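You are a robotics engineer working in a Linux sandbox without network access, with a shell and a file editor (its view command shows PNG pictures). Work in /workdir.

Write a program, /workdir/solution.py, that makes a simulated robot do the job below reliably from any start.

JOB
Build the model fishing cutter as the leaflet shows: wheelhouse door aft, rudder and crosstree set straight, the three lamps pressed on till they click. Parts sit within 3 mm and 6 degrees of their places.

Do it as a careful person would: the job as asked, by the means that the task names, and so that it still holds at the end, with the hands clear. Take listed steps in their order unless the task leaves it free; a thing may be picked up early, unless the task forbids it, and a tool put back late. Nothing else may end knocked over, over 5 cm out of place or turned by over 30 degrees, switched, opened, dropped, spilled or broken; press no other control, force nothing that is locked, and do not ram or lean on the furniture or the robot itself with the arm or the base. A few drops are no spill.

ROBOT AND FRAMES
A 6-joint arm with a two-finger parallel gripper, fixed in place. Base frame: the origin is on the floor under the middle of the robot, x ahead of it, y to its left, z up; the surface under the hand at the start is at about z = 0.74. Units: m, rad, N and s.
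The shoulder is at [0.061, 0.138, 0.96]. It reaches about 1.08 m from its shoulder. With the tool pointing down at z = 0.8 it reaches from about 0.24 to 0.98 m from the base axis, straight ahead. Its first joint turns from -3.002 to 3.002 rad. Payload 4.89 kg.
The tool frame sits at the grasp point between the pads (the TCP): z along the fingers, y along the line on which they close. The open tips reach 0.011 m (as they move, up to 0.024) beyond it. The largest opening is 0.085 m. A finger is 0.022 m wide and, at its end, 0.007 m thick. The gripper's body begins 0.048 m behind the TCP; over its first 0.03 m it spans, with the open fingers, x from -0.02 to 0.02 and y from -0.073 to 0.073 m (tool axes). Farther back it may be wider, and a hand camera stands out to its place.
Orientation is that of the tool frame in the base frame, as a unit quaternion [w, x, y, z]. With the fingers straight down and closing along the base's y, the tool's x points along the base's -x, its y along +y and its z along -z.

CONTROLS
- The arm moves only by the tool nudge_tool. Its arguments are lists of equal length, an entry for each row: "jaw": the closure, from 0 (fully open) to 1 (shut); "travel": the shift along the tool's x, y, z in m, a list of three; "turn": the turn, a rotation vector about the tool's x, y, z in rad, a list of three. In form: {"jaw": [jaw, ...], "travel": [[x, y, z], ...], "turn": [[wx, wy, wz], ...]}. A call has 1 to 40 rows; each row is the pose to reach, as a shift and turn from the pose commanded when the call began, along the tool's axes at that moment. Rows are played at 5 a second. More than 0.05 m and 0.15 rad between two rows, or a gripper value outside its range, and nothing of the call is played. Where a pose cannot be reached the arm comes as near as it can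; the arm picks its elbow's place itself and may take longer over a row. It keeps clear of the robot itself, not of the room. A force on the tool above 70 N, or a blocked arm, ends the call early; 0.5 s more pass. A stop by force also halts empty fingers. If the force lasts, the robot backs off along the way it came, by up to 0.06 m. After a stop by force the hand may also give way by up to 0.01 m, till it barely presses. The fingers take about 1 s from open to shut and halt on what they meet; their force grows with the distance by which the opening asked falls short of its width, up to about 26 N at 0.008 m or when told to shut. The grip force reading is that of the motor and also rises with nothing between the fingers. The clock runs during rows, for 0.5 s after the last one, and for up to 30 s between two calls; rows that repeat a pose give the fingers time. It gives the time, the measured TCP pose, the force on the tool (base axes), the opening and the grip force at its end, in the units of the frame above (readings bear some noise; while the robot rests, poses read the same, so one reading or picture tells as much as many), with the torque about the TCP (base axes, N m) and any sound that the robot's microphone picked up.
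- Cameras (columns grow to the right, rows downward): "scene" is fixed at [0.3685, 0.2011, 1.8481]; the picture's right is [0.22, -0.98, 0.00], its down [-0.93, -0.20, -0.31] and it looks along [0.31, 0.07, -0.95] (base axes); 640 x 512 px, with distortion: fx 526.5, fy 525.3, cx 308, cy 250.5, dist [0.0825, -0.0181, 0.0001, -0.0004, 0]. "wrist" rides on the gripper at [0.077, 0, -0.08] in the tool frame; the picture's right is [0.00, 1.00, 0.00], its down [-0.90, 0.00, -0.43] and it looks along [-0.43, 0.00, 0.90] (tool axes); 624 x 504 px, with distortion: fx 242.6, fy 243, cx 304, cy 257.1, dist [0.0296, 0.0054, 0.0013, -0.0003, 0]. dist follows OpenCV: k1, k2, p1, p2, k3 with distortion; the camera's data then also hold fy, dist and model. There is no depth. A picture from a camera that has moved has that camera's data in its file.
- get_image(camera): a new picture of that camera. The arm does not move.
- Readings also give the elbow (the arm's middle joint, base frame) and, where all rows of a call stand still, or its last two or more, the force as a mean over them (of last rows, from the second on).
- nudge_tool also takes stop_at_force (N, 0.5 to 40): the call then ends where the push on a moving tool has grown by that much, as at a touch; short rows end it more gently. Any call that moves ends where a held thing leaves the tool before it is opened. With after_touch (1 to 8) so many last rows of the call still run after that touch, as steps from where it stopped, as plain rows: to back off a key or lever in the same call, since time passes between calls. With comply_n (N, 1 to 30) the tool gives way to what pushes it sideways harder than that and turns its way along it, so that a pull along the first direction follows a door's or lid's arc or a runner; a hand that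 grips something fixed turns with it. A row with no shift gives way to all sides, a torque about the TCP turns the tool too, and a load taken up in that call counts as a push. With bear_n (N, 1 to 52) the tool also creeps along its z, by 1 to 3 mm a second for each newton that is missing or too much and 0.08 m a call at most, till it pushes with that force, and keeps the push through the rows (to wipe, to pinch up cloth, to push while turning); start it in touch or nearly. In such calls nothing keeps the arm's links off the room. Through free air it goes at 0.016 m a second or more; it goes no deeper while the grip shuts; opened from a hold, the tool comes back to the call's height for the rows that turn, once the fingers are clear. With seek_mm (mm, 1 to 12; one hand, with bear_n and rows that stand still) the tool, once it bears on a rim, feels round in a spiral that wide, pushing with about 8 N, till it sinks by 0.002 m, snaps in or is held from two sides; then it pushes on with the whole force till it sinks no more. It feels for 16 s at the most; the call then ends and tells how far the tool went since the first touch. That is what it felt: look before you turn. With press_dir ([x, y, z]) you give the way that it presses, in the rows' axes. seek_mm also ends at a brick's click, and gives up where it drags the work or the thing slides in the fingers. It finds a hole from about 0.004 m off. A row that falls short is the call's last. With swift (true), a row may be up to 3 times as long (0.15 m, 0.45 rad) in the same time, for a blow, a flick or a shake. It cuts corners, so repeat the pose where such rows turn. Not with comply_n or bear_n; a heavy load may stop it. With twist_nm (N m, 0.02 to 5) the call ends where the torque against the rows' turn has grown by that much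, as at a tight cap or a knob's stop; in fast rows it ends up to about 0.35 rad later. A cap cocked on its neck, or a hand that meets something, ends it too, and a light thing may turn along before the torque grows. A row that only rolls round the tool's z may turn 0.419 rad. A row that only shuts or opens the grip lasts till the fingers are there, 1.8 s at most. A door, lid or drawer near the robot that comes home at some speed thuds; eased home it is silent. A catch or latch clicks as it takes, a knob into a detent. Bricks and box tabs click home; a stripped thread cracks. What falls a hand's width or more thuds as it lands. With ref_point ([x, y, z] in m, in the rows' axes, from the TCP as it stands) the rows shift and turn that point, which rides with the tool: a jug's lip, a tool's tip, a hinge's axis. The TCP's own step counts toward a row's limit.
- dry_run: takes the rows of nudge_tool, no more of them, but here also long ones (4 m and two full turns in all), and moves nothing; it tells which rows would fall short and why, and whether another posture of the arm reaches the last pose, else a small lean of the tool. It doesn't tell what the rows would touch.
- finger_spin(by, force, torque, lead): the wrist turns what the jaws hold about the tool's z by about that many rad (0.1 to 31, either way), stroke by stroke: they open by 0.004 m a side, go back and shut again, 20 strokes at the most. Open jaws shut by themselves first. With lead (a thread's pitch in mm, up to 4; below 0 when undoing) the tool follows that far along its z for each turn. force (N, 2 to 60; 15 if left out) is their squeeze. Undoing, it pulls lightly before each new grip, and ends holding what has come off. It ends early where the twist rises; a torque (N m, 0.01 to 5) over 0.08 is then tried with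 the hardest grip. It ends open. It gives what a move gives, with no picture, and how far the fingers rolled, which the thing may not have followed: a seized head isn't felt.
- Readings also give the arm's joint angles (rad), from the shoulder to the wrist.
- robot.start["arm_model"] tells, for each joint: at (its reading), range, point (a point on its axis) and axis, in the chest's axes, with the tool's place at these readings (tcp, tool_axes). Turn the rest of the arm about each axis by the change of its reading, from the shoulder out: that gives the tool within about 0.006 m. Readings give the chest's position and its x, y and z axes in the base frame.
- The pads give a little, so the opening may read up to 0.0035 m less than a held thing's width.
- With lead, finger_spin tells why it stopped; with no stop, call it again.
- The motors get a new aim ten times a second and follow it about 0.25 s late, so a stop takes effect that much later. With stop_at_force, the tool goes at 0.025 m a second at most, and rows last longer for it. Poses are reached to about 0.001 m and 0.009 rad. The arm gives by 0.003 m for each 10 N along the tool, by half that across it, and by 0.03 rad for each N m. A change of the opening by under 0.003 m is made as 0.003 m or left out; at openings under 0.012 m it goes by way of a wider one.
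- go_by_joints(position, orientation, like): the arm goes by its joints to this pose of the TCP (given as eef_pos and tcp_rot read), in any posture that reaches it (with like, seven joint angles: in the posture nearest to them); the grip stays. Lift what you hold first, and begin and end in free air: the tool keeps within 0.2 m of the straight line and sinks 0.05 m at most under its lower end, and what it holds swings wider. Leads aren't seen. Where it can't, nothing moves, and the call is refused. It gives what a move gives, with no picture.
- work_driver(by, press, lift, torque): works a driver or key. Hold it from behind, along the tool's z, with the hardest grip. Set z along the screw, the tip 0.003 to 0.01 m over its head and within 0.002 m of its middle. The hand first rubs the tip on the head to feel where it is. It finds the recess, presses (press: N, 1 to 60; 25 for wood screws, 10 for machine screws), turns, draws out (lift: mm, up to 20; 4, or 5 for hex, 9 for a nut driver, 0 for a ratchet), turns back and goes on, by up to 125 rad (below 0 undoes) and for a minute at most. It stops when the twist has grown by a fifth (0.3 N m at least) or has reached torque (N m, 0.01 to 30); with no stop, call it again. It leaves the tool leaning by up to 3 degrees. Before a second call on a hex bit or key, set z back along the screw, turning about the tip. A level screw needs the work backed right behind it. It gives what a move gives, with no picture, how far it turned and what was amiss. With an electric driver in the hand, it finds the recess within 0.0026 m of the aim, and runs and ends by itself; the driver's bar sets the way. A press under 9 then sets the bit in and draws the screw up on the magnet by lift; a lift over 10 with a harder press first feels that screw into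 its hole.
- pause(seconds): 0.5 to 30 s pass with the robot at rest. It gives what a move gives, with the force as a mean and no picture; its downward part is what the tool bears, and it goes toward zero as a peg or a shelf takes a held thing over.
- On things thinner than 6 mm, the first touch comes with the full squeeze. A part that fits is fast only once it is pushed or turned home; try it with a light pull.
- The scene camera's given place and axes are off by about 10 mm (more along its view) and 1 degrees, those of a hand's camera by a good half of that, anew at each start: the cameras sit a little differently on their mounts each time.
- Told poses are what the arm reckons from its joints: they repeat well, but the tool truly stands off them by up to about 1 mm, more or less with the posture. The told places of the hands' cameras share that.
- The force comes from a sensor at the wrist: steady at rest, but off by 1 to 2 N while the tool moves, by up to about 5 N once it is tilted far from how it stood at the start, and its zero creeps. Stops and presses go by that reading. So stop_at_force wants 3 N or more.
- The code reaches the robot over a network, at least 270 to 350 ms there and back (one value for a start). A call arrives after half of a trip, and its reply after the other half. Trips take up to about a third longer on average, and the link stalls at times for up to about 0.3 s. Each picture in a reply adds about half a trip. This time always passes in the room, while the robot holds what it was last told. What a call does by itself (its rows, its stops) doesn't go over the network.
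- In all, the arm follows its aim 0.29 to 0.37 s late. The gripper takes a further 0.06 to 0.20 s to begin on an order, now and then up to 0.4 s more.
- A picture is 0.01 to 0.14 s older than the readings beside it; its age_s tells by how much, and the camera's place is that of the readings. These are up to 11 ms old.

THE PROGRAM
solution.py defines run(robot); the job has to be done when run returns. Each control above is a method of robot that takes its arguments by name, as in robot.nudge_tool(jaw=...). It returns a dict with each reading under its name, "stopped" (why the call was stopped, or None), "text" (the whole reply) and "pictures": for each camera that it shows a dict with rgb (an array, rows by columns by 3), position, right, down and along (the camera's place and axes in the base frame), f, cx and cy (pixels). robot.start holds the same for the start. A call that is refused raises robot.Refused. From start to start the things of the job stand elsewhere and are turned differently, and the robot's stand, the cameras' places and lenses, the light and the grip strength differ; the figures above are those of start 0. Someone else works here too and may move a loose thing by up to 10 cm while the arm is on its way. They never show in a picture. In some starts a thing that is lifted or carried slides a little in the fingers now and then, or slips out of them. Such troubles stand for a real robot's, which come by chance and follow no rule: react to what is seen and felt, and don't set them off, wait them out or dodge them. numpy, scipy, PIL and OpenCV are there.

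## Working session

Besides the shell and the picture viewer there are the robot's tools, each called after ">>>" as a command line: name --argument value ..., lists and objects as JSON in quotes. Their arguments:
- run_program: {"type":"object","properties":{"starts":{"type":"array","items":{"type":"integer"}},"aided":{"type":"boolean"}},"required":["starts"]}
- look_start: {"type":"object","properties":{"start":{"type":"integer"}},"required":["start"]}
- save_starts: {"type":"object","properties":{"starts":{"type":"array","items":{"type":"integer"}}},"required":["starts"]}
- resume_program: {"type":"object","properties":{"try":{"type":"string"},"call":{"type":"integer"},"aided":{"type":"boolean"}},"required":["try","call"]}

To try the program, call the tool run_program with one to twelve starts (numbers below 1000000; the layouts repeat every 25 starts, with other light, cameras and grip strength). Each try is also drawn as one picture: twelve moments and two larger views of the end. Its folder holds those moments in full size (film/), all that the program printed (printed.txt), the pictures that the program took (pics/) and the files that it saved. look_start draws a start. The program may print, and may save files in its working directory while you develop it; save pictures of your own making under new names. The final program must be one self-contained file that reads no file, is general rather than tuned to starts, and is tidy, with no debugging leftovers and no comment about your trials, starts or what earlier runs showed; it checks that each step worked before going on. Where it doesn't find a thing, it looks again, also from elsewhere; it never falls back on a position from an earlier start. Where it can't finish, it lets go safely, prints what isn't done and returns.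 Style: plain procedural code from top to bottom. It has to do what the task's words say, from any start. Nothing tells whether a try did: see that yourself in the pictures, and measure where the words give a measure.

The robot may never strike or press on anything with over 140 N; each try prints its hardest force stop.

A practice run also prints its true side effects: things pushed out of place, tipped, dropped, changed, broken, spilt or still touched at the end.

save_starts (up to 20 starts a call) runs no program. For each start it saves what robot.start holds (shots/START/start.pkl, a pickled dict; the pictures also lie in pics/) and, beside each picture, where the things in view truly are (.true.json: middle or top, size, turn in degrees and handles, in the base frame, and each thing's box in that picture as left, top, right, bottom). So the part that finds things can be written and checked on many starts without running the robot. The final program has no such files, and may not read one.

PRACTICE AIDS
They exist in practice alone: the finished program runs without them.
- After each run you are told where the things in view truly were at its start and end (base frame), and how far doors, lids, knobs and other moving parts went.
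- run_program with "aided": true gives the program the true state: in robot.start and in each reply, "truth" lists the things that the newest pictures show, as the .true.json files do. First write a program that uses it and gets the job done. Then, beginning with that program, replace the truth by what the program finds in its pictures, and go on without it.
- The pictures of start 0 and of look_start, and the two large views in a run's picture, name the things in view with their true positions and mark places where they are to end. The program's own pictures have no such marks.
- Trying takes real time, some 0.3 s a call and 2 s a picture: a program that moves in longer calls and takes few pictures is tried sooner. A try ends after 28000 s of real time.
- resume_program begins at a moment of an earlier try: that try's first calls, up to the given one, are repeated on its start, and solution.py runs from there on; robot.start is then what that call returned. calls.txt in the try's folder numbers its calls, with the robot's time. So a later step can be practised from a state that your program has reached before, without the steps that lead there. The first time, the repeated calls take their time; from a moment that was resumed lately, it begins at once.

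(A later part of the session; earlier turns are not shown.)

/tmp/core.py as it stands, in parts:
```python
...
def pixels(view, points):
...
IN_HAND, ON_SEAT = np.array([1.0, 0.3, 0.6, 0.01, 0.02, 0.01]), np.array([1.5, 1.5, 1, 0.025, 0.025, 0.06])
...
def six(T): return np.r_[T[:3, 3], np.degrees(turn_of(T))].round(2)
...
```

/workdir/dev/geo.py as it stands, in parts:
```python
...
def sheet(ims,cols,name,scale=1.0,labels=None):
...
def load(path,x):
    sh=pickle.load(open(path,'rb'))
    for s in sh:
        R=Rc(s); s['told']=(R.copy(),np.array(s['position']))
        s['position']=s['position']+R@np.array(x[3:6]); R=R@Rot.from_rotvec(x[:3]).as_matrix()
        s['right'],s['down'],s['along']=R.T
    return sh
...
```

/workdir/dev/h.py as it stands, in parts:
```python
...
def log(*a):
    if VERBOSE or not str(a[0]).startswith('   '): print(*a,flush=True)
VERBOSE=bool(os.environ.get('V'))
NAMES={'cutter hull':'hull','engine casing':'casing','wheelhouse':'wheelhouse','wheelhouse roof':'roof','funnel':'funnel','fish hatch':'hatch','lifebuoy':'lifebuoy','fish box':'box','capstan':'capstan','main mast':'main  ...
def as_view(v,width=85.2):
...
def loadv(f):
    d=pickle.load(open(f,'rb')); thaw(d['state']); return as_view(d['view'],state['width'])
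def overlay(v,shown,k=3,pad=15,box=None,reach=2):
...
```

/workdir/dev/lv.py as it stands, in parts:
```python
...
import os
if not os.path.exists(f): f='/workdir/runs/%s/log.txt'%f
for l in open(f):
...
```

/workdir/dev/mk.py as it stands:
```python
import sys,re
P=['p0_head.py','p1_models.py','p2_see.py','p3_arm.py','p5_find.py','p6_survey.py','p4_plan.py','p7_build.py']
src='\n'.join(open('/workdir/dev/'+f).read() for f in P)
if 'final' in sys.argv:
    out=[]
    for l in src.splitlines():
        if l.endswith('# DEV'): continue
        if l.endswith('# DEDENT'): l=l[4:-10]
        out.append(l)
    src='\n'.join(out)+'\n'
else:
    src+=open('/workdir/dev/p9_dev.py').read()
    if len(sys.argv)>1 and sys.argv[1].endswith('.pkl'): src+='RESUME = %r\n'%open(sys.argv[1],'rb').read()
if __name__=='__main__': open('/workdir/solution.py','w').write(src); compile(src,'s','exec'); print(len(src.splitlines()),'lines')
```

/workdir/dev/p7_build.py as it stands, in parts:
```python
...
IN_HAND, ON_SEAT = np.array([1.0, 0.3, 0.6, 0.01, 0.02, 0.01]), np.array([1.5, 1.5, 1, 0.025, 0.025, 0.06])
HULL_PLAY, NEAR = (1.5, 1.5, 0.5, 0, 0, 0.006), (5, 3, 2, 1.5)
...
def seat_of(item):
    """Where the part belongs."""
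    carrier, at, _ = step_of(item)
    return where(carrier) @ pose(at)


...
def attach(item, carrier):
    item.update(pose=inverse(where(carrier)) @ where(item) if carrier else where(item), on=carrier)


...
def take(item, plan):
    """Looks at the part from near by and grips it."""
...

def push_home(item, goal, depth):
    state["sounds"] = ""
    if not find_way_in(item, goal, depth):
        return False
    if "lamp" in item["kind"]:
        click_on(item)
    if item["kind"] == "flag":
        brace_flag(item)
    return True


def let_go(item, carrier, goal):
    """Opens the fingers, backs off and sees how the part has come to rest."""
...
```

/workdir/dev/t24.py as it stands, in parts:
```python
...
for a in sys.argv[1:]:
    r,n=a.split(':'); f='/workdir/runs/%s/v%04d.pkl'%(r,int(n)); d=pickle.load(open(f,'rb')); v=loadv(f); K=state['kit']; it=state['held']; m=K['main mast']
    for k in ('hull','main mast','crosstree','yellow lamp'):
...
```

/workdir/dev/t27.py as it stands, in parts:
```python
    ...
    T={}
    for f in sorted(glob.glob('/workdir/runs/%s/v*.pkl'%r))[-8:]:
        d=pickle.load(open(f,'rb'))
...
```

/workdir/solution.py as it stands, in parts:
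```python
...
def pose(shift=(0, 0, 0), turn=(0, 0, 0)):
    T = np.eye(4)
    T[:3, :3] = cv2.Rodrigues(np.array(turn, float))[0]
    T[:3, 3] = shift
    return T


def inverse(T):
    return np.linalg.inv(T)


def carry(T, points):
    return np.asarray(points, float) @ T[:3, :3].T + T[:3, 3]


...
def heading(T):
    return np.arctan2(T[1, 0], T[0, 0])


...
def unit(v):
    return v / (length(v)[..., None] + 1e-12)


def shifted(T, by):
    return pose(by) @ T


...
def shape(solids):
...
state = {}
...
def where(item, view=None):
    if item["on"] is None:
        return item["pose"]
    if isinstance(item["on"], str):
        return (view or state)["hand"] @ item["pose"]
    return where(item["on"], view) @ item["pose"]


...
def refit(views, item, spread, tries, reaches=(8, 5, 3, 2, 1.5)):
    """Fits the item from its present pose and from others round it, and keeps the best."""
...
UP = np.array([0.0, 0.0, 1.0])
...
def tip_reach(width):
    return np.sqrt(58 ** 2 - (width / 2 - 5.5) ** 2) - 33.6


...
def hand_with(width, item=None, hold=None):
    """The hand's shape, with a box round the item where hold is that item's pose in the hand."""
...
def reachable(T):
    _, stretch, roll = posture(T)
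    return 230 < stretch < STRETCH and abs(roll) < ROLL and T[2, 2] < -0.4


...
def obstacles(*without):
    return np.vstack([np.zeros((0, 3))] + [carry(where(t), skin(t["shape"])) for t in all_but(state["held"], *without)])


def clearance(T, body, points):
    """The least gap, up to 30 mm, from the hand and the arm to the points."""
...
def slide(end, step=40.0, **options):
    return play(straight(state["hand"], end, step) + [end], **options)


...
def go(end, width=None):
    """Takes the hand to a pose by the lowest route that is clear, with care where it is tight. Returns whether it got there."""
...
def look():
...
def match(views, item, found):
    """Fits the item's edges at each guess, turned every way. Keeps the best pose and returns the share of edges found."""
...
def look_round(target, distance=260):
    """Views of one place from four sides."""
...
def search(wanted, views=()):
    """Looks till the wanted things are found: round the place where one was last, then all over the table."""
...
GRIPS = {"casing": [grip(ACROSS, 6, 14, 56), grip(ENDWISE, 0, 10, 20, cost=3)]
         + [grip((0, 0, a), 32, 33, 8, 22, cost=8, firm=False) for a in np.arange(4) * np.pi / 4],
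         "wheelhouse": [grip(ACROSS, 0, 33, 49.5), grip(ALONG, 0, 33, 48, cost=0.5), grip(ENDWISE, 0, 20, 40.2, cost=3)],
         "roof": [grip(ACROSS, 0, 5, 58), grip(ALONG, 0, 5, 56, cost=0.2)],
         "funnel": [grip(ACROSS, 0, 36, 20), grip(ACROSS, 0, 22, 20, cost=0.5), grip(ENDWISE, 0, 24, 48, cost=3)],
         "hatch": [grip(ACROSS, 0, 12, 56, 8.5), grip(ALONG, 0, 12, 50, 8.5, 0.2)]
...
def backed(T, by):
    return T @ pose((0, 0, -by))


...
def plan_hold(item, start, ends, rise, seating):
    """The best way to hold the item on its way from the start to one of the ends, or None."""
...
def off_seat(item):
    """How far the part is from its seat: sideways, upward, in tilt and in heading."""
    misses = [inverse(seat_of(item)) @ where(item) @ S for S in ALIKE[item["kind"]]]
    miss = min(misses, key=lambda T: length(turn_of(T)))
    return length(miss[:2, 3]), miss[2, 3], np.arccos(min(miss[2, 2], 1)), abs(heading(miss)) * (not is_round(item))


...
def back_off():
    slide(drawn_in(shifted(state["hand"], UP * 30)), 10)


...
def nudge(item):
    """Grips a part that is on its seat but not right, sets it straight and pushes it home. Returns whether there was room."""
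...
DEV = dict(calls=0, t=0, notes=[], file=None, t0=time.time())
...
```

```bash
cd /workdir/dev; cat > t28.py <<'E'
exec(open('h.py').read())
for r in sys.argv[1:]:
    L=open('/workdir/runs/%s/log.txt'%r).read().splitlines(); ev={}
    n0=min(int(l[:4]) for l in L if '== mizzen' in l)
    for l in L:
        n=int(l[:4]); b=l[10:].split()
        if n>=n0 and b and b[0] in ('drawn','pushed','sought'): ev[n]=b[0]+(l[l.index('['):][:7] if b[0]=='drawn' else '')
    last=None
    for f in sorted(glob.glob('/workdir/runs/%s/v*.pkl'%r)):
        n=int(f[-8:-4])
        if n<n0: continue
        T={u['name']:u for u in pickle.load(open(f,'rb'))['truth'] or []}
        x=tuple(T[k]['tilt'] if k in T else None for k in ('mizzen mast','danish flag'))
        if x!=last and None not in x: ev[n]='%s/%s'%x; last=x
    print(r,' '.join('%d:%s'%(n,ev[n]) for n in sorted(ev)))
E
python t28.py 014_start27 014_start29 014_start31 014_start32 014_start34 014_start36; python lv.py 014_start27 0 999 f | awk '/== flag attempt 0/{p=1} /== crosstree|inspect/{p=0} p' | cut -c1-150; ls ../shots/0/pics | head; python - <<'E'
import json,glob
f=sorted(glob.glob('/workdir/shots/0/pics/*scene*.true.json'))[0]; d=json.load(open(f))
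for u in (d if isinstance(d,list) else d.get('things',[d])):
    if 'flag' in str(u)[:60] or 'mizzen' in str(u)[:60]: print(u)
E
```

```text
014_start27 246:2/3 257:1/3 262:2/3 285:2/2 289:drawn[-5.13  292:2/6 328:pushed 329:pushed 359:drawn[-5.47  362:2/7
014_start29 243:2/3 252:0/3 255:sought 258:2/3 281:2/0 285:drawn[-6.27  288:2/2 296:drawn[-5.45  299:2/4 338:pushed 339:pushed
014_start31 270:2/3 279:1/3 284:2/3 306:2/1 310:drawn[-4.92  313:2/7 349:pushed 350:pushed 381:drawn[-4.39  384:2/4
014_start32 232:2/3 241:0/3 246:2/3 268:2/2 272:drawn[-4.5   275:2/4 288:2/5 323:pushed 324:pushed
014_start34 244:2/3 252:0/3 255:sought 258:2/3 280:2/1 284:drawn[-6.43  287:2/5 327:pushed 328:pushed 331:2/6 359:drawn[-5.53  362:2/7 389:drawn[-5.07 
014_start36 254:2/3 290:2/1 294:drawn[-3.75  297:2/3 345:pushed 346:pushed 349:2/4
276 == flag attempt 0
276  off seat [339.32 -184.02 0.07 2.24] False
276  plan True ((0.82), 14, 'lean', ([3., 1.]), ([678.91, -483.41, 765.42, -3.5 , -0.65, -158.91])) cpu 1276
276  go [682. -482. 850.] height 1030 spare 2.6 [9, 20]
277  play 28 [1.5 -0.3 0.4] [0.5 -0.4 -0.2] 28.3
278  base rack 0.79 [-0.3 -0.21 -0.4 0. 0. -0.05]
278  confirm flag 0.81 [-0.02 -0.63 0.55 -0.72 -0.48 -0.]
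279  play 14 {'saf': 6} [-0.7 0.1 0.5] [0.6 0.3 0.] 28.3
280  play 4 [0.3 -0.3 0.] [0.8 -0.5 2.3] 14.0
281  play 10 [-0.3 0.5 0.1] [0.5 0. -0.5] 14.0
281  go [343. -559. 1028.] height 925 spare 2.9 [20, 20]
282  play 28 [-0.4 0.3 -1.1] [0.8 -0.1 -0.2] 14.0
283  play 3 [-0.2 -0.4 0.] [0.6 -0.5 -0.5] 14.0
284  play 8 {'saf': 5} [0.3 0.3 0.4] [0.3 -0.3 0.] 14.0
285  base hull 0.83 [-0.56 -0.22 0.04 0. 0. -0.01]
285  carrier mizzen mast 0.54 [-153.63 0.85 82.87 0.5 -1.95 0.55]
285  hover flag 0.56 [-0.9 -0.6 -0.2] [-0.2 -0.04 -0.68]
286  play 4 {'saf': 5} [-0.4 -0.4 -0.1] [0.4 0.4 0.5] 14.0
287  play 30 {'saf': 4} [0.7 -0.2 9.3] [0.9 -0.3 0.5] 14.0 stopped in row 24: F
287  lowered [0.7 -0.25 -0.81]
288  play 2 [-0.1 -0.1 0.3] [0.7 -0.3 0.2] 14.0
289  play 13 {'saf': 3} [0.7 -0.4 0.] [1.9 -1.4 0.4] 14.0 stopped in row 13: F
289  drawn [-5.13 -0.01 -0.09 0.03 -0.11 0.]
290  play 4 [-1. 0.5 0.2] [0.9 -0.3 0.] 22.7
291  play 7 [0.5 0.5 -0.3] [0.6 -0.2 -0.6] 22.7
292  base hull 0.82 [0.51 -0.16 0.25 0. 0. -0.05]
292  confirm flag 0.6 [-1.74 0.02 -0.52 -0.25 -0.2 2.12]
292 == flag attempt 1
292  off seat [1.74 -0.52 0.01 0.04] False
351 == flag attempt 0
351  off seat [0.76 -1.01 0.05 0.09] False
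351  plan nudge ((0.6), 14, 'lean', ([4., 2.]), ([343.42, -556.89, 940.23, 0.56, -4.31, -26.35])) cpu 1632
351  go [337. -556. 1024.] height 1027 spare 10.0 [20, 20]
352  play 40 [0.1 -0.9 0.7] [0.6 0.5 -0.3] 29.1
353  base hull 0.83 [-0.73 -0.26 0.3 0. 0. 0.]
353  confirm flag 0.55 [0.35 -0.94 -0.76 -1.65 0.65 0.25]
354  play 14 {'saf': 6} [0.3 0. 0.4] [0.8 0.3 -0.2] 29.1
355  play 4 [0. 0. 0.1] [0.7 0.3 0.] 14.0
356  play 3 {'saf': 10} [-0.6 -0.2 -0.5] [0.4 0.4 -0.7] 14.0
357  play 12 {'saf': 4} [0.4 -0.1 8.4] [0.8 0.4 0.4] 14.0 stopped in row 7: F
357  lowered [-0.16 -0.28 -2.12]
358  play 2 [0. 0.3 0.1] [0.6 -0.2 -0.1] 14.0
359  play 13 {'saf': 3} [0.2 -0.5 -0.2] [1.6 -0.8 -0.2] 14.0
359  drawn [-5.47 -0.27 -0.33 0.03 -0.11 0.]
360  play 4 [0. 0.1 0.] [0.5 -0.2 -0.1] 22.7
361  play 7 [0.2 0.4 0.] [-0.1 0.1 -0.2] 22.7
362  base hull 0.86 [-0.29 -0.32 0.16 0. 0. -0.07]
362  confirm flag 0.64 [-1.31 0.11 -0.12 -0.24 -0.46 1.28]
362 == flag attempt 1
362  off seat [1.32 -0.12 0.01 0.02] False
362  go [367. -571. 1013.] height 1013 spare 10.0 [20, 20]
363  play 35 [-0.7 -0.2 -0.1] [0.4 0.2 -0.3] 85.1
364  play 19 [0.4 0. 0.3] [0.5 0.3 -0.2] 85.1
365  go [313. -611. 1026.] height 1013 spare 10.0 [20, 20]
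366  play 20 [0.1 0.1 -0.4] [0.2 0.1 -1.4] 85.1
367  go [342. -515. 1027.] height 1026 spare 10.0 [20, 20]
368  play 34 [0.3 0. 0.3] [1.6 0.7 -1.2] 85.1
369  go [427. -540. 998.] height 998 spare 10.0 [20, 20]
370  play 40 [0. -0.3 0.5] [0.9 -0.4 0.6] 85.1
371  go [538. -676. 1013.] height 999 spare 0.6 [20, 20]
372  play 36 [-0.1 0.3 -0.7] [0.5 0.3 0.3] 85.1
373  play 36 [0.4 -0.3 -0.2] [0.8 0.5 0.1] 85.1
374  play 14 [-0.1 0.2 0.5] [0.3 0.2 -0.5] 85.1
375  go [494. -722. 997.] height 997 spare 9.2 [20, 20]
376  play 19 [-0.1 0.3 0.] [0. 0.4 -0.8] 85.1
377  go [520. -635. 1003.] height 996 spare 1.5 [20, 20]
378  play 32 [-0.2 -0.1 0.2] [1.2 0.8 -0.9] 85.1
379  go [593. -638. 998.] height 998 spare 1.5 [20, 20]
380  play 31 [-0.2 0.3 -0.8] [0.9 -0.3 0.5] 85.1
000_scene.json
000_scene.png
000_scene.true.json
000_wrist.json
000_wrist.png
000_wrist.true.json
{'name': 'mizzen mast', 'centre': [0.684, 0.638, 0.82], 'size': [0.076, 0.012, 0.138], 'yaw': -117.0, 'tilt': 2, 'foot_top_z': [0.75, 0.89], 'box': [131, 223, 162, 251]}
{'name': 'danish flag', 'centre': [0.627, 0.649, 0.782], 'size': [0.05, 0.014, 0.031], 'yaw': -117.0, 'tilt': 3, 'foot_top_z': [0.765, 0.799], 'box': [122, 251, 145, 271]}
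```

```bash
cd /workdir/dev; cat > t29.py <<'E'
import sys,re,collections,numpy as np
D=collections.OrderedDict()
for r in sys.argv[1:]:
    prev=None
    for l in open('/workdir/runs/%s/log.txt'%r):
        m=re.match(r' *\d+ +\d+ +inspect (.*?) (\d) ([\d.]+) \[(.*)\]',l)
        if m:
            k=m[1]
            if k=='box' and prev not in('hatch',): k='upper box'
            D.setdefault(k,[]).append([float(m[3])]+[float(x) for x in m[4].split()]); prev=m[1]
        m=re.match(r' *\d+ +\d+ +(confirm|hover) (.*?) ([\d.]+) \[',l)
        if m: D.setdefault(m[1]+' '+m[2],[]).append([float(m[3])])
for k in sorted(D):
    a=np.array(D[k])
    print('%-22s n=%2d share min %.2f p20 %.2f med %.2f'%(k,len(a),a[:,0].min(),np.percentile(a[:,0],20),np.median(a[:,0])), '' if a.shape[1]==1 else 'side max %.1f  h %.1f..%.1f tilt max %.2f twist max %.2f'%(a[:,1].max(),a[:,2].min(),a[:,2].max(),a[:,3].max(),a[:,4].max()))
E
python t29.py 014_start27 014_start29 014_start31 014_start32 014_start34 014_start36 012_start1 012_start5 012_start10
python mk.py ../runs/014_start27/s0351.pkl; cat >> ../solution.py <<'E'

def truth_flag():
    T = {u["name"]: u for u in DEV["truth"] or []}
    return [(T[k]["tilt"], T[k]["yaw"]) if k in T else None for k in ("mizzen mast", "danish flag")]
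MODE = [None]
def brace_flag(item):
    m = MODE[0]; fwd = unit(where(item)[:3, 0] * (1, 1, 0)); h0 = state["hand"]
    if m == "lean":
        slide(where(item) @ pose(turn=(0, 0.09, 0)) @ inverse(item["pose"]))
    if m == "fwd":
        slide(shifted(h0, 14 * fwd), 1, stop_at_force=3); log("  fwd", (state["hand"][:3, 3] - h0[:3, 3]) @ fwd)
        slide(h0, 1)
    if m == "low":
        slide(shifted(h0, -6 * fwd), 0.5, stop_at_force=3); log("  aft", (state["hand"][:3, 3] - h0[:3, 3]) @ fwd)
    if m == "leanaft":
        slide(shifted(where(item) @ pose(turn=(0, 0.09, 0)) @ inverse(item["pose"]), -1.5 * fwd), 0.3)
def build(names):
    item = state["kit"]["flag"]; normal = GRIPS["flag"]
    for rep in range(5):
        for m in ("plain", "lean", "fwd", "leanaft"):
            MODE[0] = m
            try:
                nudge(item)
            except Mishap as e:
                log("!!", e); back_off(); search([item])
            log("RESULT", m, truth_flag(), np.round(off_seat(item), 2))
E
```

```text
box                    n=22 share min 0.43 p20 0.49 med 0.54 side max 4.9  h -1.9..1.9 tilt max 0.06 twist max 0.04
capstan                n=22 share min 0.73 p20 0.77 med 0.80 side max 1.1  h -2.2..-0.1 tilt max 0.04 twist max 0.00
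casing                 n=22 share min 0.69 p20 0.72 med 0.74 side max 0.7  h -0.7..0.1 tilt max 0.01 twist max 0.01
confirm box            n=40 share min 0.67 p20 0.83 med 0.89 
confirm capstan        n=18 share min 0.59 p20 0.67 med 0.75 
confirm casing         n=22 share min 0.03 p20 0.96 med 0.98 
confirm crosstree      n=18 share min 0.69 p20 0.93 med 1.00 
confirm flag           n=34 share min 0.51 p20 0.64 med 0.70 
confirm funnel         n=18 share min 0.67 p20 0.80 med 0.85 
confirm green lamp     n=48 share min 0.56 p20 0.73 med 0.79 
confirm hatch          n=18 share min 0.64 p20 0.77 med 0.83 
confirm lifebuoy       n=18 share min 0.77 p20 0.81 med 0.85 
confirm main mast      n=18 share min 0.57 p20 0.63 med 0.67 
confirm mizzen mast    n=18 share min 0.47 p20 0.54 med 0.62 
confirm red lamp       n=40 share min 0.60 p20 0.77 med 0.88 
confirm roof           n=18 share min 0.78 p20 0.85 med 0.95 
confirm rudder         n=18 share min 0.82 p20 0.85 med 0.92 
confirm wheelhouse     n=19 share min 0.01 p20 0.73 med 0.84 
confirm yellow lamp    n=40 share min 0.77 p20 0.83 med 0.88 
crosstree              n=16 share min 0.71 p20 0.81 med 0.83 side max 1.2  h -0.9..0.6 tilt max 0.04 twist max 0.04
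flag                   n=16 share min 0.49 p20 0.78 med 0.81 side max 0.9  h -1.4..-0.6 tilt max 0.09 twist max 0.09
funnel                 n=22 share min 0.79 p20 0.83 med 0.87 side max 1.3  h -0.5..0.2 tilt max 0.02 twist max 0.00
green lamp             n=22 share min 0.66 p20 0.70 med 0.73 side max 0.7  h -0.9..0.6 tilt max 0.04 twist max 0.00
hatch                  n=22 share min 0.67 p20 0.69 med 0.71 side max 1.3  h -1.4..1.6 tilt max 0.05 twist max 0.02
hover box              n=18 share min 0.41 p20 0.55 med 0.71 
hover capstan          n= 9 share min 0.49 p20 0.65 med 0.66 
hover casing           n= 9 share min 0.70 p20 0.85 med 0.86 
hover crosstree        n= 9 share min 0.71 p20 0.81 med 0.90 
hover flag             n= 9 share min 0.44 p20 0.53 med 0.61 
hover funnel           n= 9 share min 0.76 p20 0.82 med 0.82 
hover green lamp       n= 9 share min 0.58 p20 0.67 med 0.81 
hover hatch            n= 9 share min 0.61 p20 0.71 med 0.80 
hover lifebuoy         n= 9 share min 0.47 p20 0.72 med 0.79 
hover main mast        n= 9 share min 0.33 p20 0.47 med 0.62 
hover mizzen mast      n= 9 share min 0.51 p20 0.57 med 0.64 
hover red lamp         n= 9 share min 0.59 p20 0.64 med 0.66 
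hover roof             n= 9 share min 0.54 p20 0.58 med 0.67 
hover rudder           n= 9 share min 0.69 p20 0.73 med 0.78 
hover wheelhouse       n= 9 share min 0.77 p20 0.79 med 0.81 
hover yellow lamp      n=10 share min 0.53 p20 0.70 med 0.80 
lifebuoy               n=22 share min 0.86 p20 0.89 med 0.91 side max 1.5  h -1.3..1.1 tilt max 0.05 twist max 0.00
main mast              n=16 share min 0.59 p20 0.75 med 0.76 side max 1.1  h -0.6..0.6 tilt max 0.01 twist max 0.00
mizzen mast            n=16 share min 0.64 p20 0.65 med 0.67 side max 0.6  h 0.1..0.8 tilt max 0.03 twist max 0.01
red lamp               n=22 share min 0.82 p20 0.85 med 0.87 side max 0.6  h -0.5..1.0 tilt max 0.03 twist max 0.00
roof                   n=22 share min 0.74 p20 0.75 med 0.77 side max 1.0  h -0.8..0.4 tilt max 0.02 twist max 0.03
rudder                 n=22 share min 0.80 p20 0.83 med 0.89 side max 0.6  h 0.2..1.1 tilt max 0.06 twist max 0.04
upper box              n=22 share min 0.72 p20 0.79 med 0.81 side max 3.6  h -2.7..0.6 tilt max 0.06 twist max 0.04
wheelhouse             n=22 share min 0.82 p20 0.88 med 0.91 side max 0.7  h -0.8..1.1 tilt max 0.04 twist max 0.02
yellow lamp            n=16 share min 0.77 p20 0.82 med 0.84 side max 1.0  h -0.2..0.8 tilt max 0.02 twist max 0.00
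1635 lines
```

>>> resume_program --try "014_start27" --call 351 --aided true

```text
start 27: the program ran to its end; ended at 1567 s after 201 calls; force stops 0; side effects: none; picture: runs/015_start27/film.png
truly, at the start (base frame, m): cutter hull middle [0.477, -0.639, 0.821], turned -31.0 degrees; engine casing middle [0.089, -0.861, 0.76], turned 150.0 degrees; wheelhouse middle [0.229, -0.621, 0.76], turned 91.0 degrees; wheelhouse roof middle [0.281, -0.772, 0.744], turned 141.0 degrees; funnel middle [0.319, -0.688, 0.764], turned 54.0 degrees; fish hatch middle [0.133, -0.974, 0.755], turned -137.0 degrees; lifebuoy middle [0.495, -0.299, 0.745], turned 164.0 degrees; fish box middle [0.249, -0.903, 0.751], turned -126.0 degrees; fish box middle [0.267, -0.482, 0.751], turned -152.0 degrees; capstan middle [0.463, -0.855, 0.752], turned 0.0 degrees; main mast middle [0.719, -0.589, 0.822], turned -159.0 degrees; crosstree middle [0.192, -0.832, 0.744], turned -64.0 degrees; mizzen mast middle [0.73, -0.523, 0.82], turned -159.0 degrees; danish flag middle [0.695, -0.477, 0.782], turned -159.0 degrees; rudder middle [0.676, -0.423, 0.792], turned -159.0 degrees; red side lamp middle [0.552, -0.327, 0.747], turned -19.0 degrees
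truly, at the end (base frame, m): cutter hull middle [0.477, -0.639, 0.821], turned -31.0 degrees; engine casing middle [0.408, -0.597, 0.842], turned -31.0 degrees; wheelhouse middle [0.391, -0.587, 0.862], turned -32.0 degrees; wheelhouse roof middle [0.391, -0.587, 0.886], turned 149.0 degrees; funnel middle [0.435, -0.613, 0.866], turned 72.0 degrees; fish hatch middle [0.483, -0.643, 0.842], turned 149.0 degrees; lifebuoy middle [0.484, -0.643, 0.848], turned 149.0 degrees; fish box middle [0.525, -0.669, 0.853], turned -32.0 degrees; fish box middle [0.525, -0.669, 0.835], turned -32.0 degrees; capstan middle [0.597, -0.711, 0.834], turned 6.0 degrees; main mast middle [0.56, -0.689, 0.892], turned -166.0 degrees; crosstree middle [0.56, -0.689, 0.931], turned -31.0 degrees; mizzen mast middle [0.317, -0.542, 0.89], turned -31.0 degrees; danish flag middle [0.326, -0.548, 0.956], turned -32.0 degrees; rudder middle [0.295, -0.529, 0.798], turned -32.0 degrees; red side lamp middle [0.399, -0.574, 0.904], turned 103.0 degrees
The cutter is built.

calls 552 sim 1567 real 2006
```

```bash
cd /workdir/dev; grep -a "RESULT\|!!\|  fwd" ../runs/015_start27/log.txt | cut -c11-120
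```

```text
RESULT plain [(2, -31.0), (7, -31.0)] [ 1.78 -0.04  0.02  0.03]
RESULT lean [(2, -31.0), (7, -32.0)] [ 1.93 -0.82  0.01  0.02]
  fwd 12.231424675820971
RESULT fwd [(2, -31.0), (6, -34.0)] [ 1.39 -0.5   0.    0.  ]
RESULT leanaft [(2, -31.0), (4, -32.0)] [ 1.37 -0.6   0.01  0.02]
RESULT plain [(2, -31.0), (7, -29.0)] [ 2.02 -0.77  0.01  0.04]
RESULT lean [(2, -31.0), (7, -32.0)] [ 1.63 -0.78  0.01  0.  ]
  fwd 12.009115988805888
RESULT fwd [(1, -31.0), (5, -31.0)] [ 0.43 -0.76  0.01  0.02]
RESULT leanaft [(2, -31.0), (7, -33.0)] [ 1.67 -0.81  0.02  0.02]
RESULT plain [(2, -31.0), (7, -32.0)] [ 1.92 -0.61  0.01  0.03]
RESULT lean [(2, -31.0), (7, -34.0)] [ 1.33 -0.98  0.01  0.  ]
  fwd 11.902792127241526
RESULT fwd [(2, -31.0), (5, -35.0)] [ 1.67 -1.05  0.02  0.01]
RESULT leanaft [(2, -31.0), (7, -34.0)] [ 1.34 -1.18  0.    0.02]
RESULT plain [(2, -31.0), (7, -33.0)] [ 1.88 -0.91  0.    0.  ]
RESULT lean [(2, -31.0), (7, -34.0)] [ 1.58 -0.74  0.01  0.  ]
  fwd 11.988614210503062
RESULT fwd [(1, -31.0), (5, -37.0)] [ 0.33 -1.03  0.03  0.09]
RESULT leanaft [(2, -31.0), (3, -32.0)] [ 1.22 -1.24  0.01  0.01]
RESULT plain [(2, -31.0), (7, -33.0)] [2.03 0.04 0.   0.01]
RESULT lean [(2, -31.0), (6, -33.0)] [ 1.89 -0.81  0.01  0.02]
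  fwd 6.688789852000528
RESULT fwd [(2, -31.0), (5, -31.0)] [ 1.81 -0.94  0.01  0.01]
RESULT leanaft [(2, -31.0), (6, -32.0)] [ 1.25 -1.01  0.01  0.02]
```

```bash
cd /workdir/dev; python mk.py ../runs/014_start27/s0351.pkl; cat >> ../solution.py <<'E'

def truth_flag():
    look()
    T = {u["name"]: u for u in DEV["truth"] or []}
    return [(T[k]["tilt"], T[k]["yaw"]) if k in T else None for k in ("mizzen mast", "danish flag")]
def right_flag(item):
    aft = -state["kit"]["hull"]["pose"][:3, 0]
    for side in (1, -1):
        T, y, z = pose(carry(where(item), (0, 0, 8)) - 23 * aft), side * np.cross(UP, aft), unit(0.2 * aft - UP)
        T[:3, :3] = np.column_stack([np.cross(y, z), y, z])
        T = backed(T, tip_reach(0))
        log("  side", side, reachable(T), reachable(backed(T, 40)), clearance(T, hand_with(0), obstacles()))
        if reachable(T) and reachable(backed(T, 40)) and clearance(T, hand_with(0), obstacles()) > 2:
            if go(backed(T, 40), 0) and not slide(T, 4, stop_at_force=4):
                slide(shifted(T, 14 * aft), 1, stop_at_force=3)
                log("  poked", (state["hand"][:3, 3] - T[:3, 3]) @ aft)
                slide(T, 1)
            slide(backed(T, 40), 8)
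            return
def build(names):
    item = state["kit"]["flag"]
    for rep in range(8):
        right_flag(item)
        log("RESULT poke", truth_flag())
        nudge(item)
        log("RESULT nudge", truth_flag(), np.round(off_seat(item), 2))
E
```

```text
1635 lines
```

>>> resume_program --try "014_start27" --call 351 --aided true

```text
start 27: the program ran to its end; ended at 1190 s after 12 calls; force stops 0; side effects: none; picture: runs/016_start27/film.png
truly, at the start (base frame, m): cutter hull middle [0.477, -0.639, 0.821], turned -31.0 degrees; engine casing middle [0.089, -0.861, 0.76], turned 150.0 degrees; wheelhouse middle [0.229, -0.621, 0.76], turned 91.0 degrees; wheelhouse roof middle [0.281, -0.772, 0.744], turned 141.0 degrees; funnel middle [0.319, -0.688, 0.764], turned 54.0 degrees; fish hatch middle [0.133, -0.974, 0.755], turned -137.0 degrees; lifebuoy middle [0.495, -0.299, 0.745], turned 164.0 degrees; fish box middle [0.249, -0.903, 0.751], turned -126.0 degrees; fish box middle [0.267, -0.482, 0.751], turned -152.0 degrees; capstan middle [0.463, -0.855, 0.752], turned 0.0 degrees; main mast middle [0.719, -0.589, 0.822], turned -159.0 degrees; crosstree middle [0.192, -0.832, 0.744], turned -64.0 degrees; mizzen mast middle [0.73, -0.523, 0.82], turned -159.0 degrees; danish flag middle [0.695, -0.477, 0.782], turned -159.0 degrees; rudder middle [0.676, -0.423, 0.792], turned -159.0 degrees; red side lamp middle [0.552, -0.327, 0.747], turned -19.0 degrees
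truly, at the end (base frame, m): cutter hull middle [0.477, -0.639, 0.821], turned -31.0 degrees; engine casing middle [0.408, -0.597, 0.842], turned -31.0 degrees; wheelhouse middle [0.391, -0.587, 0.862], turned -32.0 degrees; wheelhouse roof middle [0.39, -0.587, 0.886], turned 149.0 degrees; funnel middle [0.435, -0.613, 0.866], turned 72.0 degrees; fish hatch middle [0.483, -0.643, 0.842], turned 149.0 degrees; lifebuoy middle [0.484, -0.643, 0.848], turned 149.0 degrees; fish box middle [0.525, -0.669, 0.853], turned -32.0 degrees; fish box middle [0.525, -0.669, 0.835], turned -32.0 degrees; capstan middle [0.597, -0.711, 0.834], turned 6.0 degrees; main mast middle [0.56, -0.689, 0.892], turned -166.0 degrees; crosstree middle [0.56, -0.689, 0.931], turned -31.0 degrees; mizzen mast middle [0.316, -0.543, 0.89], turned -31.0 degrees; danish flag middle [0.323, -0.556, 0.957], turned -9.0 degrees; rudder middle [0.295, -0.529, 0.798], turned -32.0 degrees; red side lamp middle [0.399, -0.574, 0.904], turned 103.0 degrees
Not done (the flag is not where it was): flag.

calls 363 sim 1189 real 51
```

```bash
cd /workdir/dev; grep -a "RESULT\|!!\|  poked" ../runs/016_start27/log.txt | cut -c11-120; grep -a -m2 side ../runs/016_start27/log.txt
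```

```text
  poked 11.838753454861363
RESULT poke [(2, -31.0), (2, -9.0)]
 351    0   side 1 True True 4.92333805963915
```

```bash
cd /workdir/dev; python mk.py ../runs/014_start27/s0351.pkl; cat >> ../solution.py <<'E'

def truth_flag():
    T = {u["name"]: u for u in DEV["truth"] or []}
    return [(T[k]["tilt"], T[k]["yaw"]) if k in T else None for k in ("mizzen mast", "danish flag")]
MODE = [None]; TILT = [6]
def brace_flag(item):
    lean_, back = MODE[0]; fwd = unit(where(item)[:3, 0] * (1, 1, 0))
    slide(where(item) @ pose(turn=(0, lean_, 0)) @ inverse(item["pose"]))
    h0 = state["hand"]
    slide(shifted(h0, -7 * fwd), 0.5, stop_at_force=3); log("  aft", (state["hand"][:3, 3] - h0[:3, 3]) @ fwd)
    slide(shifted(state["hand"], back * fwd), 0.5); log("  back", (state["hand"][:3, 3] - h0[:3, 3]) @ fwd)
old_confirm = confirm
def confirm(view, item):
    old_confirm(view, item)
    t = truth_flag()
    if t[1]:
        TILT[0] = t[1][0]
        item["pose"] = pose((0, 0, 119.3), (0, 0, heading(item["pose"]))) @ pose(turn=(0, np.radians(2 - t[1][0]), 0))
        item["pose"] = shifted(item["pose"], (-0.7 + 0.28 * (t[1][0] - 2), 0, 0))
def build(names):
    item = state["kit"]["flag"]
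    for rep in range(4):
        for m in ((0.015, 0), (0.015, 3), (0.015, 4.5), (0.04, 3), (0.04, 4.5)):
            MODE[0] = m
            nudge(item)
            log("RESULT", m, truth_flag())
E
```

```text
1635 lines
```

>>> resume_program --try "014_start27" --call 351 --aided true

```text
start 27: the program ran to its end; ended at 1252 s after 49 calls; force stops 0; side effects: none; picture: runs/017_start27/film.png
truly, at the start (base frame, m): cutter hull middle [0.477, -0.639, 0.821], turned -31.0 degrees; engine casing middle [0.089, -0.861, 0.76], turned 150.0 degrees; wheelhouse middle [0.229, -0.621, 0.76], turned 91.0 degrees; wheelhouse roof middle [0.281, -0.772, 0.744], turned 141.0 degrees; funnel middle [0.319, -0.688, 0.764], turned 54.0 degrees; fish hatch middle [0.133, -0.974, 0.755], turned -137.0 degrees; lifebuoy middle [0.495, -0.299, 0.745], turned 164.0 degrees; fish box middle [0.249, -0.903, 0.751], turned -126.0 degrees; fish box middle [0.267, -0.482, 0.751], turned -152.0 degrees; capstan middle [0.463, -0.855, 0.752], turned 0.0 degrees; main mast middle [0.719, -0.589, 0.822], turned -159.0 degrees; crosstree middle [0.192, -0.832, 0.744], turned -64.0 degrees; mizzen mast middle [0.73, -0.523, 0.82], turned -159.0 degrees; danish flag middle [0.695, -0.477, 0.782], turned -159.0 degrees; rudder middle [0.676, -0.423, 0.792], turned -159.0 degrees; red side lamp middle [0.552, -0.327, 0.747], turned -19.0 degrees
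truly, at the end (base frame, m): cutter hull middle [0.477, -0.639, 0.821], turned -31.0 degrees; engine casing middle [0.408, -0.597, 0.842], turned -31.0 degrees; wheelhouse middle [0.391, -0.587, 0.862], turned -32.0 degrees; wheelhouse roof middle [0.39, -0.587, 0.886], turned 149.0 degrees; funnel middle [0.435, -0.613, 0.866], turned 72.0 degrees; fish hatch middle [0.483, -0.643, 0.842], turned 149.0 degrees; lifebuoy middle [0.484, -0.643, 0.848], turned 149.0 degrees; fish box middle [0.525, -0.669, 0.853], turned -32.0 degrees; fish box middle [0.525, -0.669, 0.835], turned -32.0 degrees; capstan middle [0.597, -0.711, 0.834], turned 6.0 degrees; main mast middle [0.56, -0.689, 0.892], turned -166.0 degrees; crosstree middle [0.56, -0.689, 0.931], turned -31.0 degrees; mizzen mast middle [0.317, -0.542, 0.89], turned -31.0 degrees; danish flag middle [0.327, -0.547, 0.957], turned -36.0 degrees; rudder middle [0.295, -0.529, 0.798], turned -32.0 degrees; red side lamp middle [0.399, -0.574, 0.904], turned 103.0 degrees
Not done (the flag is not where it was): flag.

calls 400 sim 1252 real 200
```

```bash
cd /workdir/dev; grep -a "RESULT\|!!\|  aft\|  back" ../runs/017_start27/log.txt | cut -c11-120 | sed 's/\(\.[0-9]\)[0-9]\{6,\}/\1/' | paste - - - ; grep -a -B1 "  aft\|  back" ../runs/017_start27/log.txt | grep -a play | head -12 | cut -c1-100
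```

```text
  aft -6.3	  back -6.3	RESULT (0.015, 0) [(2, -31.0), (8, -42.0)]
  aft -5.1	  back -2.2	RESULT (0.015, 3) [(2, -31.0), (3, -29.0)]
  aft -5.7	  back -2.0	RESULT (0.015, 4.5) [(2, -31.0), (3, -32.0)]
  aft -5.7	  back -3.0	
 359 1162    play 15 {'stop_at_force': 3} [-0.  -1.2 -0.2] [ 2.4 -1.2  0. ] 14.0   
 360 1163    play 2  [0. 0. 0.] [ 2.4 -1.   0. ] 14.0   
 371 1189    play 15 {'stop_at_force': 3} [ 1.3 -1.5  0. ] [ 2.3 -0.9 -0.3] 14.0 stopped in row 15: 
 372 1191    play 7  [0.  0.3 0.1] [ 0.8 -0.4  0.1] 14.0   
 383 1215    play 15 {'stop_at_force': 3} [ 0.7 -1.2  0.3] [ 2.2 -0.8 -0.5] 14.0   
 384 1218    play 10  [-0.3  0.9 -0.2] [ 0.7 -0.3  0. ] 14.0   
 395 1242    play 15 {'stop_at_force': 3} [ 1.2 -0.4  0.1] [ 2.5 -1.1  0.7] 14.0 stopped in row 15: 
 396 1244    play 7  [-0.5 -0.3 -0.2] [ 1.1 -0.5  0.1] 14.0   
```

```bash
cd /workdir/dev; python - <<'E'
def between(f,a,b,new):
    s=open(f).read(); i=s.index(a); j=s.index(b,i) if b else len(s); open(f,'w').write(s[:i]+new+s[j:])
between('p7_build.py','def brace_flag','def push_home','''def brace_flag(item):
    """Draws the held flag aft against its pin, so that it has no room to droop, and eases off so the mast won't spring."""
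    ahead = unit(where(item)[:3, 0] * (1, 1, 0))
    slide(where(item) @ pose(turn=(0, 0.02, 0)) @ inverse(item["pose"]))
    before = state["hand"][:3, 3]  # DEV
    slide(shifted(state["hand"], -7 * ahead), 0.5, stop_at_force=3)
    slide(shifted(state["hand"], 4.5 * ahead), 0.5)
    log("  drawn", state["hand"][:3, 3] - before, (state["hand"][:3, 3] - before) @ ahead)  # DEV


''')
E
python mk.py ../runs/014_start27/s0351.pkl; cat >> ../solution.py <<'E'

def truth_flag():
    T = {u["name"]: u for u in DEV["truth"] or []}
    return [(T[k]["tilt"], T[k]["yaw"]) if k in T else None for k in ("mizzen mast", "danish flag")]
def build(names):
    item = state["kit"]["flag"]; hull = state["kit"]["hull"]
    for rep in range(7):
        try:
            search([item]); attach(item, state["kit"]["mizzen mast"])
            nudge(item)
            log("RESULT", truth_flag(), np.round(off_seat(item), 2))
        except Mishap as e:
            log("!!", e); back_off(); continue
        if rep % 2:
            take(item, plan_hold(item, where(item), [seat_of(item)], 0, True))
            slide(shifted(state["hand"], 2 * where(item)[:3, 0]) @ pose(turn=(0, 0, 0.1)), 1)
            let_go(item, state["kit"]["mizzen mast"], where(item))
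            views = look_round(carry(hull["pose"], (-120, 0, 130)), 230)
            refit(views, item, ON_SEAT, 1, NEAR)
            log("RESULT drooped", truth_flag(), np.round(off_seat(item), 2))
E
```

```text
1637 lines
```

>>> resume_program --try "014_start27" --call 351 --aided true

```text
start 27: the program ran to its end; ended at 1521 s after 136 calls; force stops 0; side effects: none; picture: runs/018_start27/film.png
truly, at the start (base frame, m): cutter hull middle [0.477, -0.639, 0.821], turned -31.0 degrees; engine casing middle [0.089, -0.861, 0.76], turned 150.0 degrees; wheelhouse middle [0.229, -0.621, 0.76], turned 91.0 degrees; wheelhouse roof middle [0.281, -0.772, 0.744], turned 141.0 degrees; funnel middle [0.319, -0.688, 0.764], turned 54.0 degrees; fish hatch middle [0.133, -0.974, 0.755], turned -137.0 degrees; lifebuoy middle [0.495, -0.299, 0.745], turned 164.0 degrees; fish box middle [0.249, -0.903, 0.751], turned -126.0 degrees; fish box middle [0.267, -0.482, 0.751], turned -152.0 degrees; capstan middle [0.463, -0.855, 0.752], turned 0.0 degrees; main mast middle [0.719, -0.589, 0.822], turned -159.0 degrees; crosstree middle [0.192, -0.832, 0.744], turned -64.0 degrees; mizzen mast middle [0.73, -0.523, 0.82], turned -159.0 degrees; danish flag middle [0.695, -0.477, 0.782], turned -159.0 degrees; rudder middle [0.676, -0.423, 0.792], turned -159.0 degrees; red side lamp middle [0.552, -0.327, 0.747], turned -19.0 degrees
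truly, at the end (base frame, m): cutter hull middle [0.477, -0.639, 0.821], turned -31.0 degrees; engine casing middle [0.408, -0.597, 0.842], turned -31.0 degrees; wheelhouse middle [0.391, -0.587, 0.862], turned -32.0 degrees; wheelhouse roof middle [0.39, -0.587, 0.886], turned 149.0 degrees; funnel middle [0.435, -0.613, 0.866], turned 72.0 degrees; fish hatch middle [0.483, -0.643, 0.842], turned 149.0 degrees; lifebuoy middle [0.484, -0.643, 0.848], turned 149.0 degrees; fish box middle [0.525, -0.669, 0.853], turned -32.0 degrees; fish box middle [0.525, -0.669, 0.835], turned -32.0 degrees; capstan middle [0.597, -0.711, 0.834], turned 6.0 degrees; main mast middle [0.56, -0.689, 0.892], turned -166.0 degrees; crosstree middle [0.56, -0.689, 0.931], turned -31.0 degrees; mizzen mast middle [0.316, -0.542, 0.89], turned -31.0 degrees; danish flag middle [0.326, -0.548, 0.957], turned -30.0 degrees; rudder middle [0.295, -0.529, 0.798], turned -32.0 degrees; red side lamp middle [0.399, -0.574, 0.904], turned 103.0 degrees
The cutter is built.

calls 487 sim 1521 real 524
```

```bash
cd /workdir/dev; grep -a "RESULT\|!!\|  drawn\|confirm" ../runs/018_start27/log.txt | cut -c11-120 | sed 's/\(\.[0-9]\)[0-9]\{6,\}/\1/'
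```

```text
  confirm flag 0.5 [ 0.2  -0.39  0.1  -0.87 -0.14  1.52]
  drawn [-2.7  1.4 -0.3] -3.0
  confirm flag 0.46 [ 0.32 -0.03  1.3  -0.31 -5.34 -2.55]
RESULT [(2, -31.0), (2, -33.0)] [0.32 1.3  0.09 0.04]
  confirm flag 0.53 [-0.34  0.42 -0.33  0.49 -0.09  1.33]
  drawn [-1.8  0.6  0. ] -1.8
  confirm flag 0.56 [-1.29 -0.16 -0.66 -0.01 -0.14  1.28]
RESULT [(2, -31.0), (5, -32.0)] [ 1.3  -0.66  0.    0.02]
  confirm flag 0.53 [ 0.05 -0.1  -0.45 -0.12  0.06  0.07]
  confirm flag 0.52 [-1.23  0.22 -0.    0.27 -0.96  0.56]
RESULT drooped [(2, -31.0), (7, -38.0)] [ 0.45 -2.11  0.02  0.11]
  confirm flag 0.5 [-0.37 -0.58  0.29 -0.66 -0.25  0.22]
  drawn [-2.2  1.3  0.1] -2.5
  confirm flag 0.47 [-4.01 -0.14  1.47 -0.56  2.9   2.37]
RESULT [(2, -31.0), (4, -31.0)] [4.01 1.47 0.05 0.04]
  confirm flag 0.58 [ 0.52 -0.16 -0.44 -0.29  0.31 -0.19]
  drawn [-2.5  1.4  0.1] -2.8
  confirm flag 0.52 [-1.2  -0.21 -0.49 -0.15 -0.84  0.77]
RESULT [(2, -31.0), (6, -33.0)] [ 1.22 -0.49  0.01  0.01]
  confirm flag 0.5 [-0.1   0.35 -0.53  0.57  0.61 -0.21]
  confirm flag 0.51 [-0.83  1.17  0.27  3.01 -2.28 -2.19]
RESULT drooped [(2, -31.0), (8, -39.0)] [ 1.35 -2.43  0.03  0.12]
  confirm flag 0.52 [-0.67 -0.44 -0.04 -0.52 -0.05  0.07]
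  drawn [-2.7  0.7  0.1] -2.6
  confirm flag 0.52 [-1.44  0.2  -0.93 -0.23  0.08  1.16]
RESULT [(2, -31.0), (5, -31.0)] [ 1.46 -0.93  0.    0.02]
  confirm flag 0.58 [ 0.13 -0.18 -0.39 -0.42  0.2   0.18]
  drawn [-2.7  1.6 -0.4] -3.1
  confirm flag 0.53 [-1.04  0.19 -1.01  0.13  0.05  1.03]
RESULT [(2, -31.0), (3, -33.0)] [ 1.06 -1.01  0.    0.02]
  confirm flag 0.51 [ 0.63  0.16 -0.53  0.38 -0.61  0.32]
  confirm flag 0.45 [-2.08  0.26 -0.36  0.02 -0.39  0.88]
RESULT drooped [(2, -31.0), (7, -38.0)] [ 1.05 -2.67  0.03  0.12]
  confirm flag 0.59 [-0.17 -0.03  0.03  0.3  -0.46 -0.51]
  drawn [-2.7  1.7  0. ] -3.1
  confirm flag 0.55 [-1.05 -0.22 -0.93 -1.01  0.37  2.04]
RESULT [(2, -31.0), (3, -30.0)] [ 1.07 -0.93  0.02  0.04]
```

```bash
cd /workdir/dev; cat > t30.py <<'E'
exec(open('h.py').read())
ims=[]
for a in sys.argv[1:]:
    r,n,k=a.split(':'); k=k.replace('_',' '); v=loadv('/workdir/runs/%s/v%04d.pkl'%(r,int(n))); it=state['kit'][k]
    if it['on'] is not None and it is not state['held']: sh=refit([v],it,ON_SEAT,1,NEAR)
    else: sh=refit([v],it,IN_HAND,1,NEAR)
    c=pixels(v,carry(where(it,v),it['shape']['middle'])).astype(int)
    R=60; box=(max(c[0]-R,0),max(c[1]-R,0),c[0]+R,min(c[1]+R,503)); z=4
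    raw=cv2.resize(np.clip(v['rgb'][box[1]:box[3],box[0]:box[2]],0,255).astype(np.uint8),None,fx=z,fy=z,interpolation=cv2.INTER_CUBIC)
    im=overlay(v,[it],k=z,box=box)
    for i in (raw,im): ims.append(np.pad(i,((0,480-i.shape[0]),(0,480-i.shape[1]),(0,0))))
    print(a,round(sh,2),six(it['pose']))
sheet(ims,4,'a.png')
E
ls ../runs/018_start27/o*flag* | head -3; ls ../runs/014_start27/v03[34]*; python t30.py 018_start27:363:flag 014_start27:285:flag 014_start27:335:flag 014_start27:339:flag
```

```text
../runs/018_start27/o0353_confirm_flag.jpg
../runs/018_start27/o0363_confirm_flag.jpg
../runs/018_start27/o0365_confirm_flag.jpg
../runs/014_start27/v0332.pkl
../runs/014_start27/v0335.pkl
../runs/014_start27/v0337.pkl
../runs/014_start27/v0339.pkl
../runs/014_start27/v0341.pkl
../runs/014_start27/v0345.pkl
../runs/014_start27/v0347.pkl
../runs/014_start27/v0349.pkl
018_start27:363:flag 0.44 [ -1.06   0.38 118.32   0.14   0.29   0.68]
014_start27:285:flag 0.5 [ -0.45  -0.29  34.65   0.93 179.91  -0.58]
014_start27:335:flag 0.27 [ -0.84   0.91 118.51   0.83  -0.49   4.5 ]
014_start27:339:flag 0.8 [ -2.07   1.5  119.06   1.59  -1.9    3.7 ]
```

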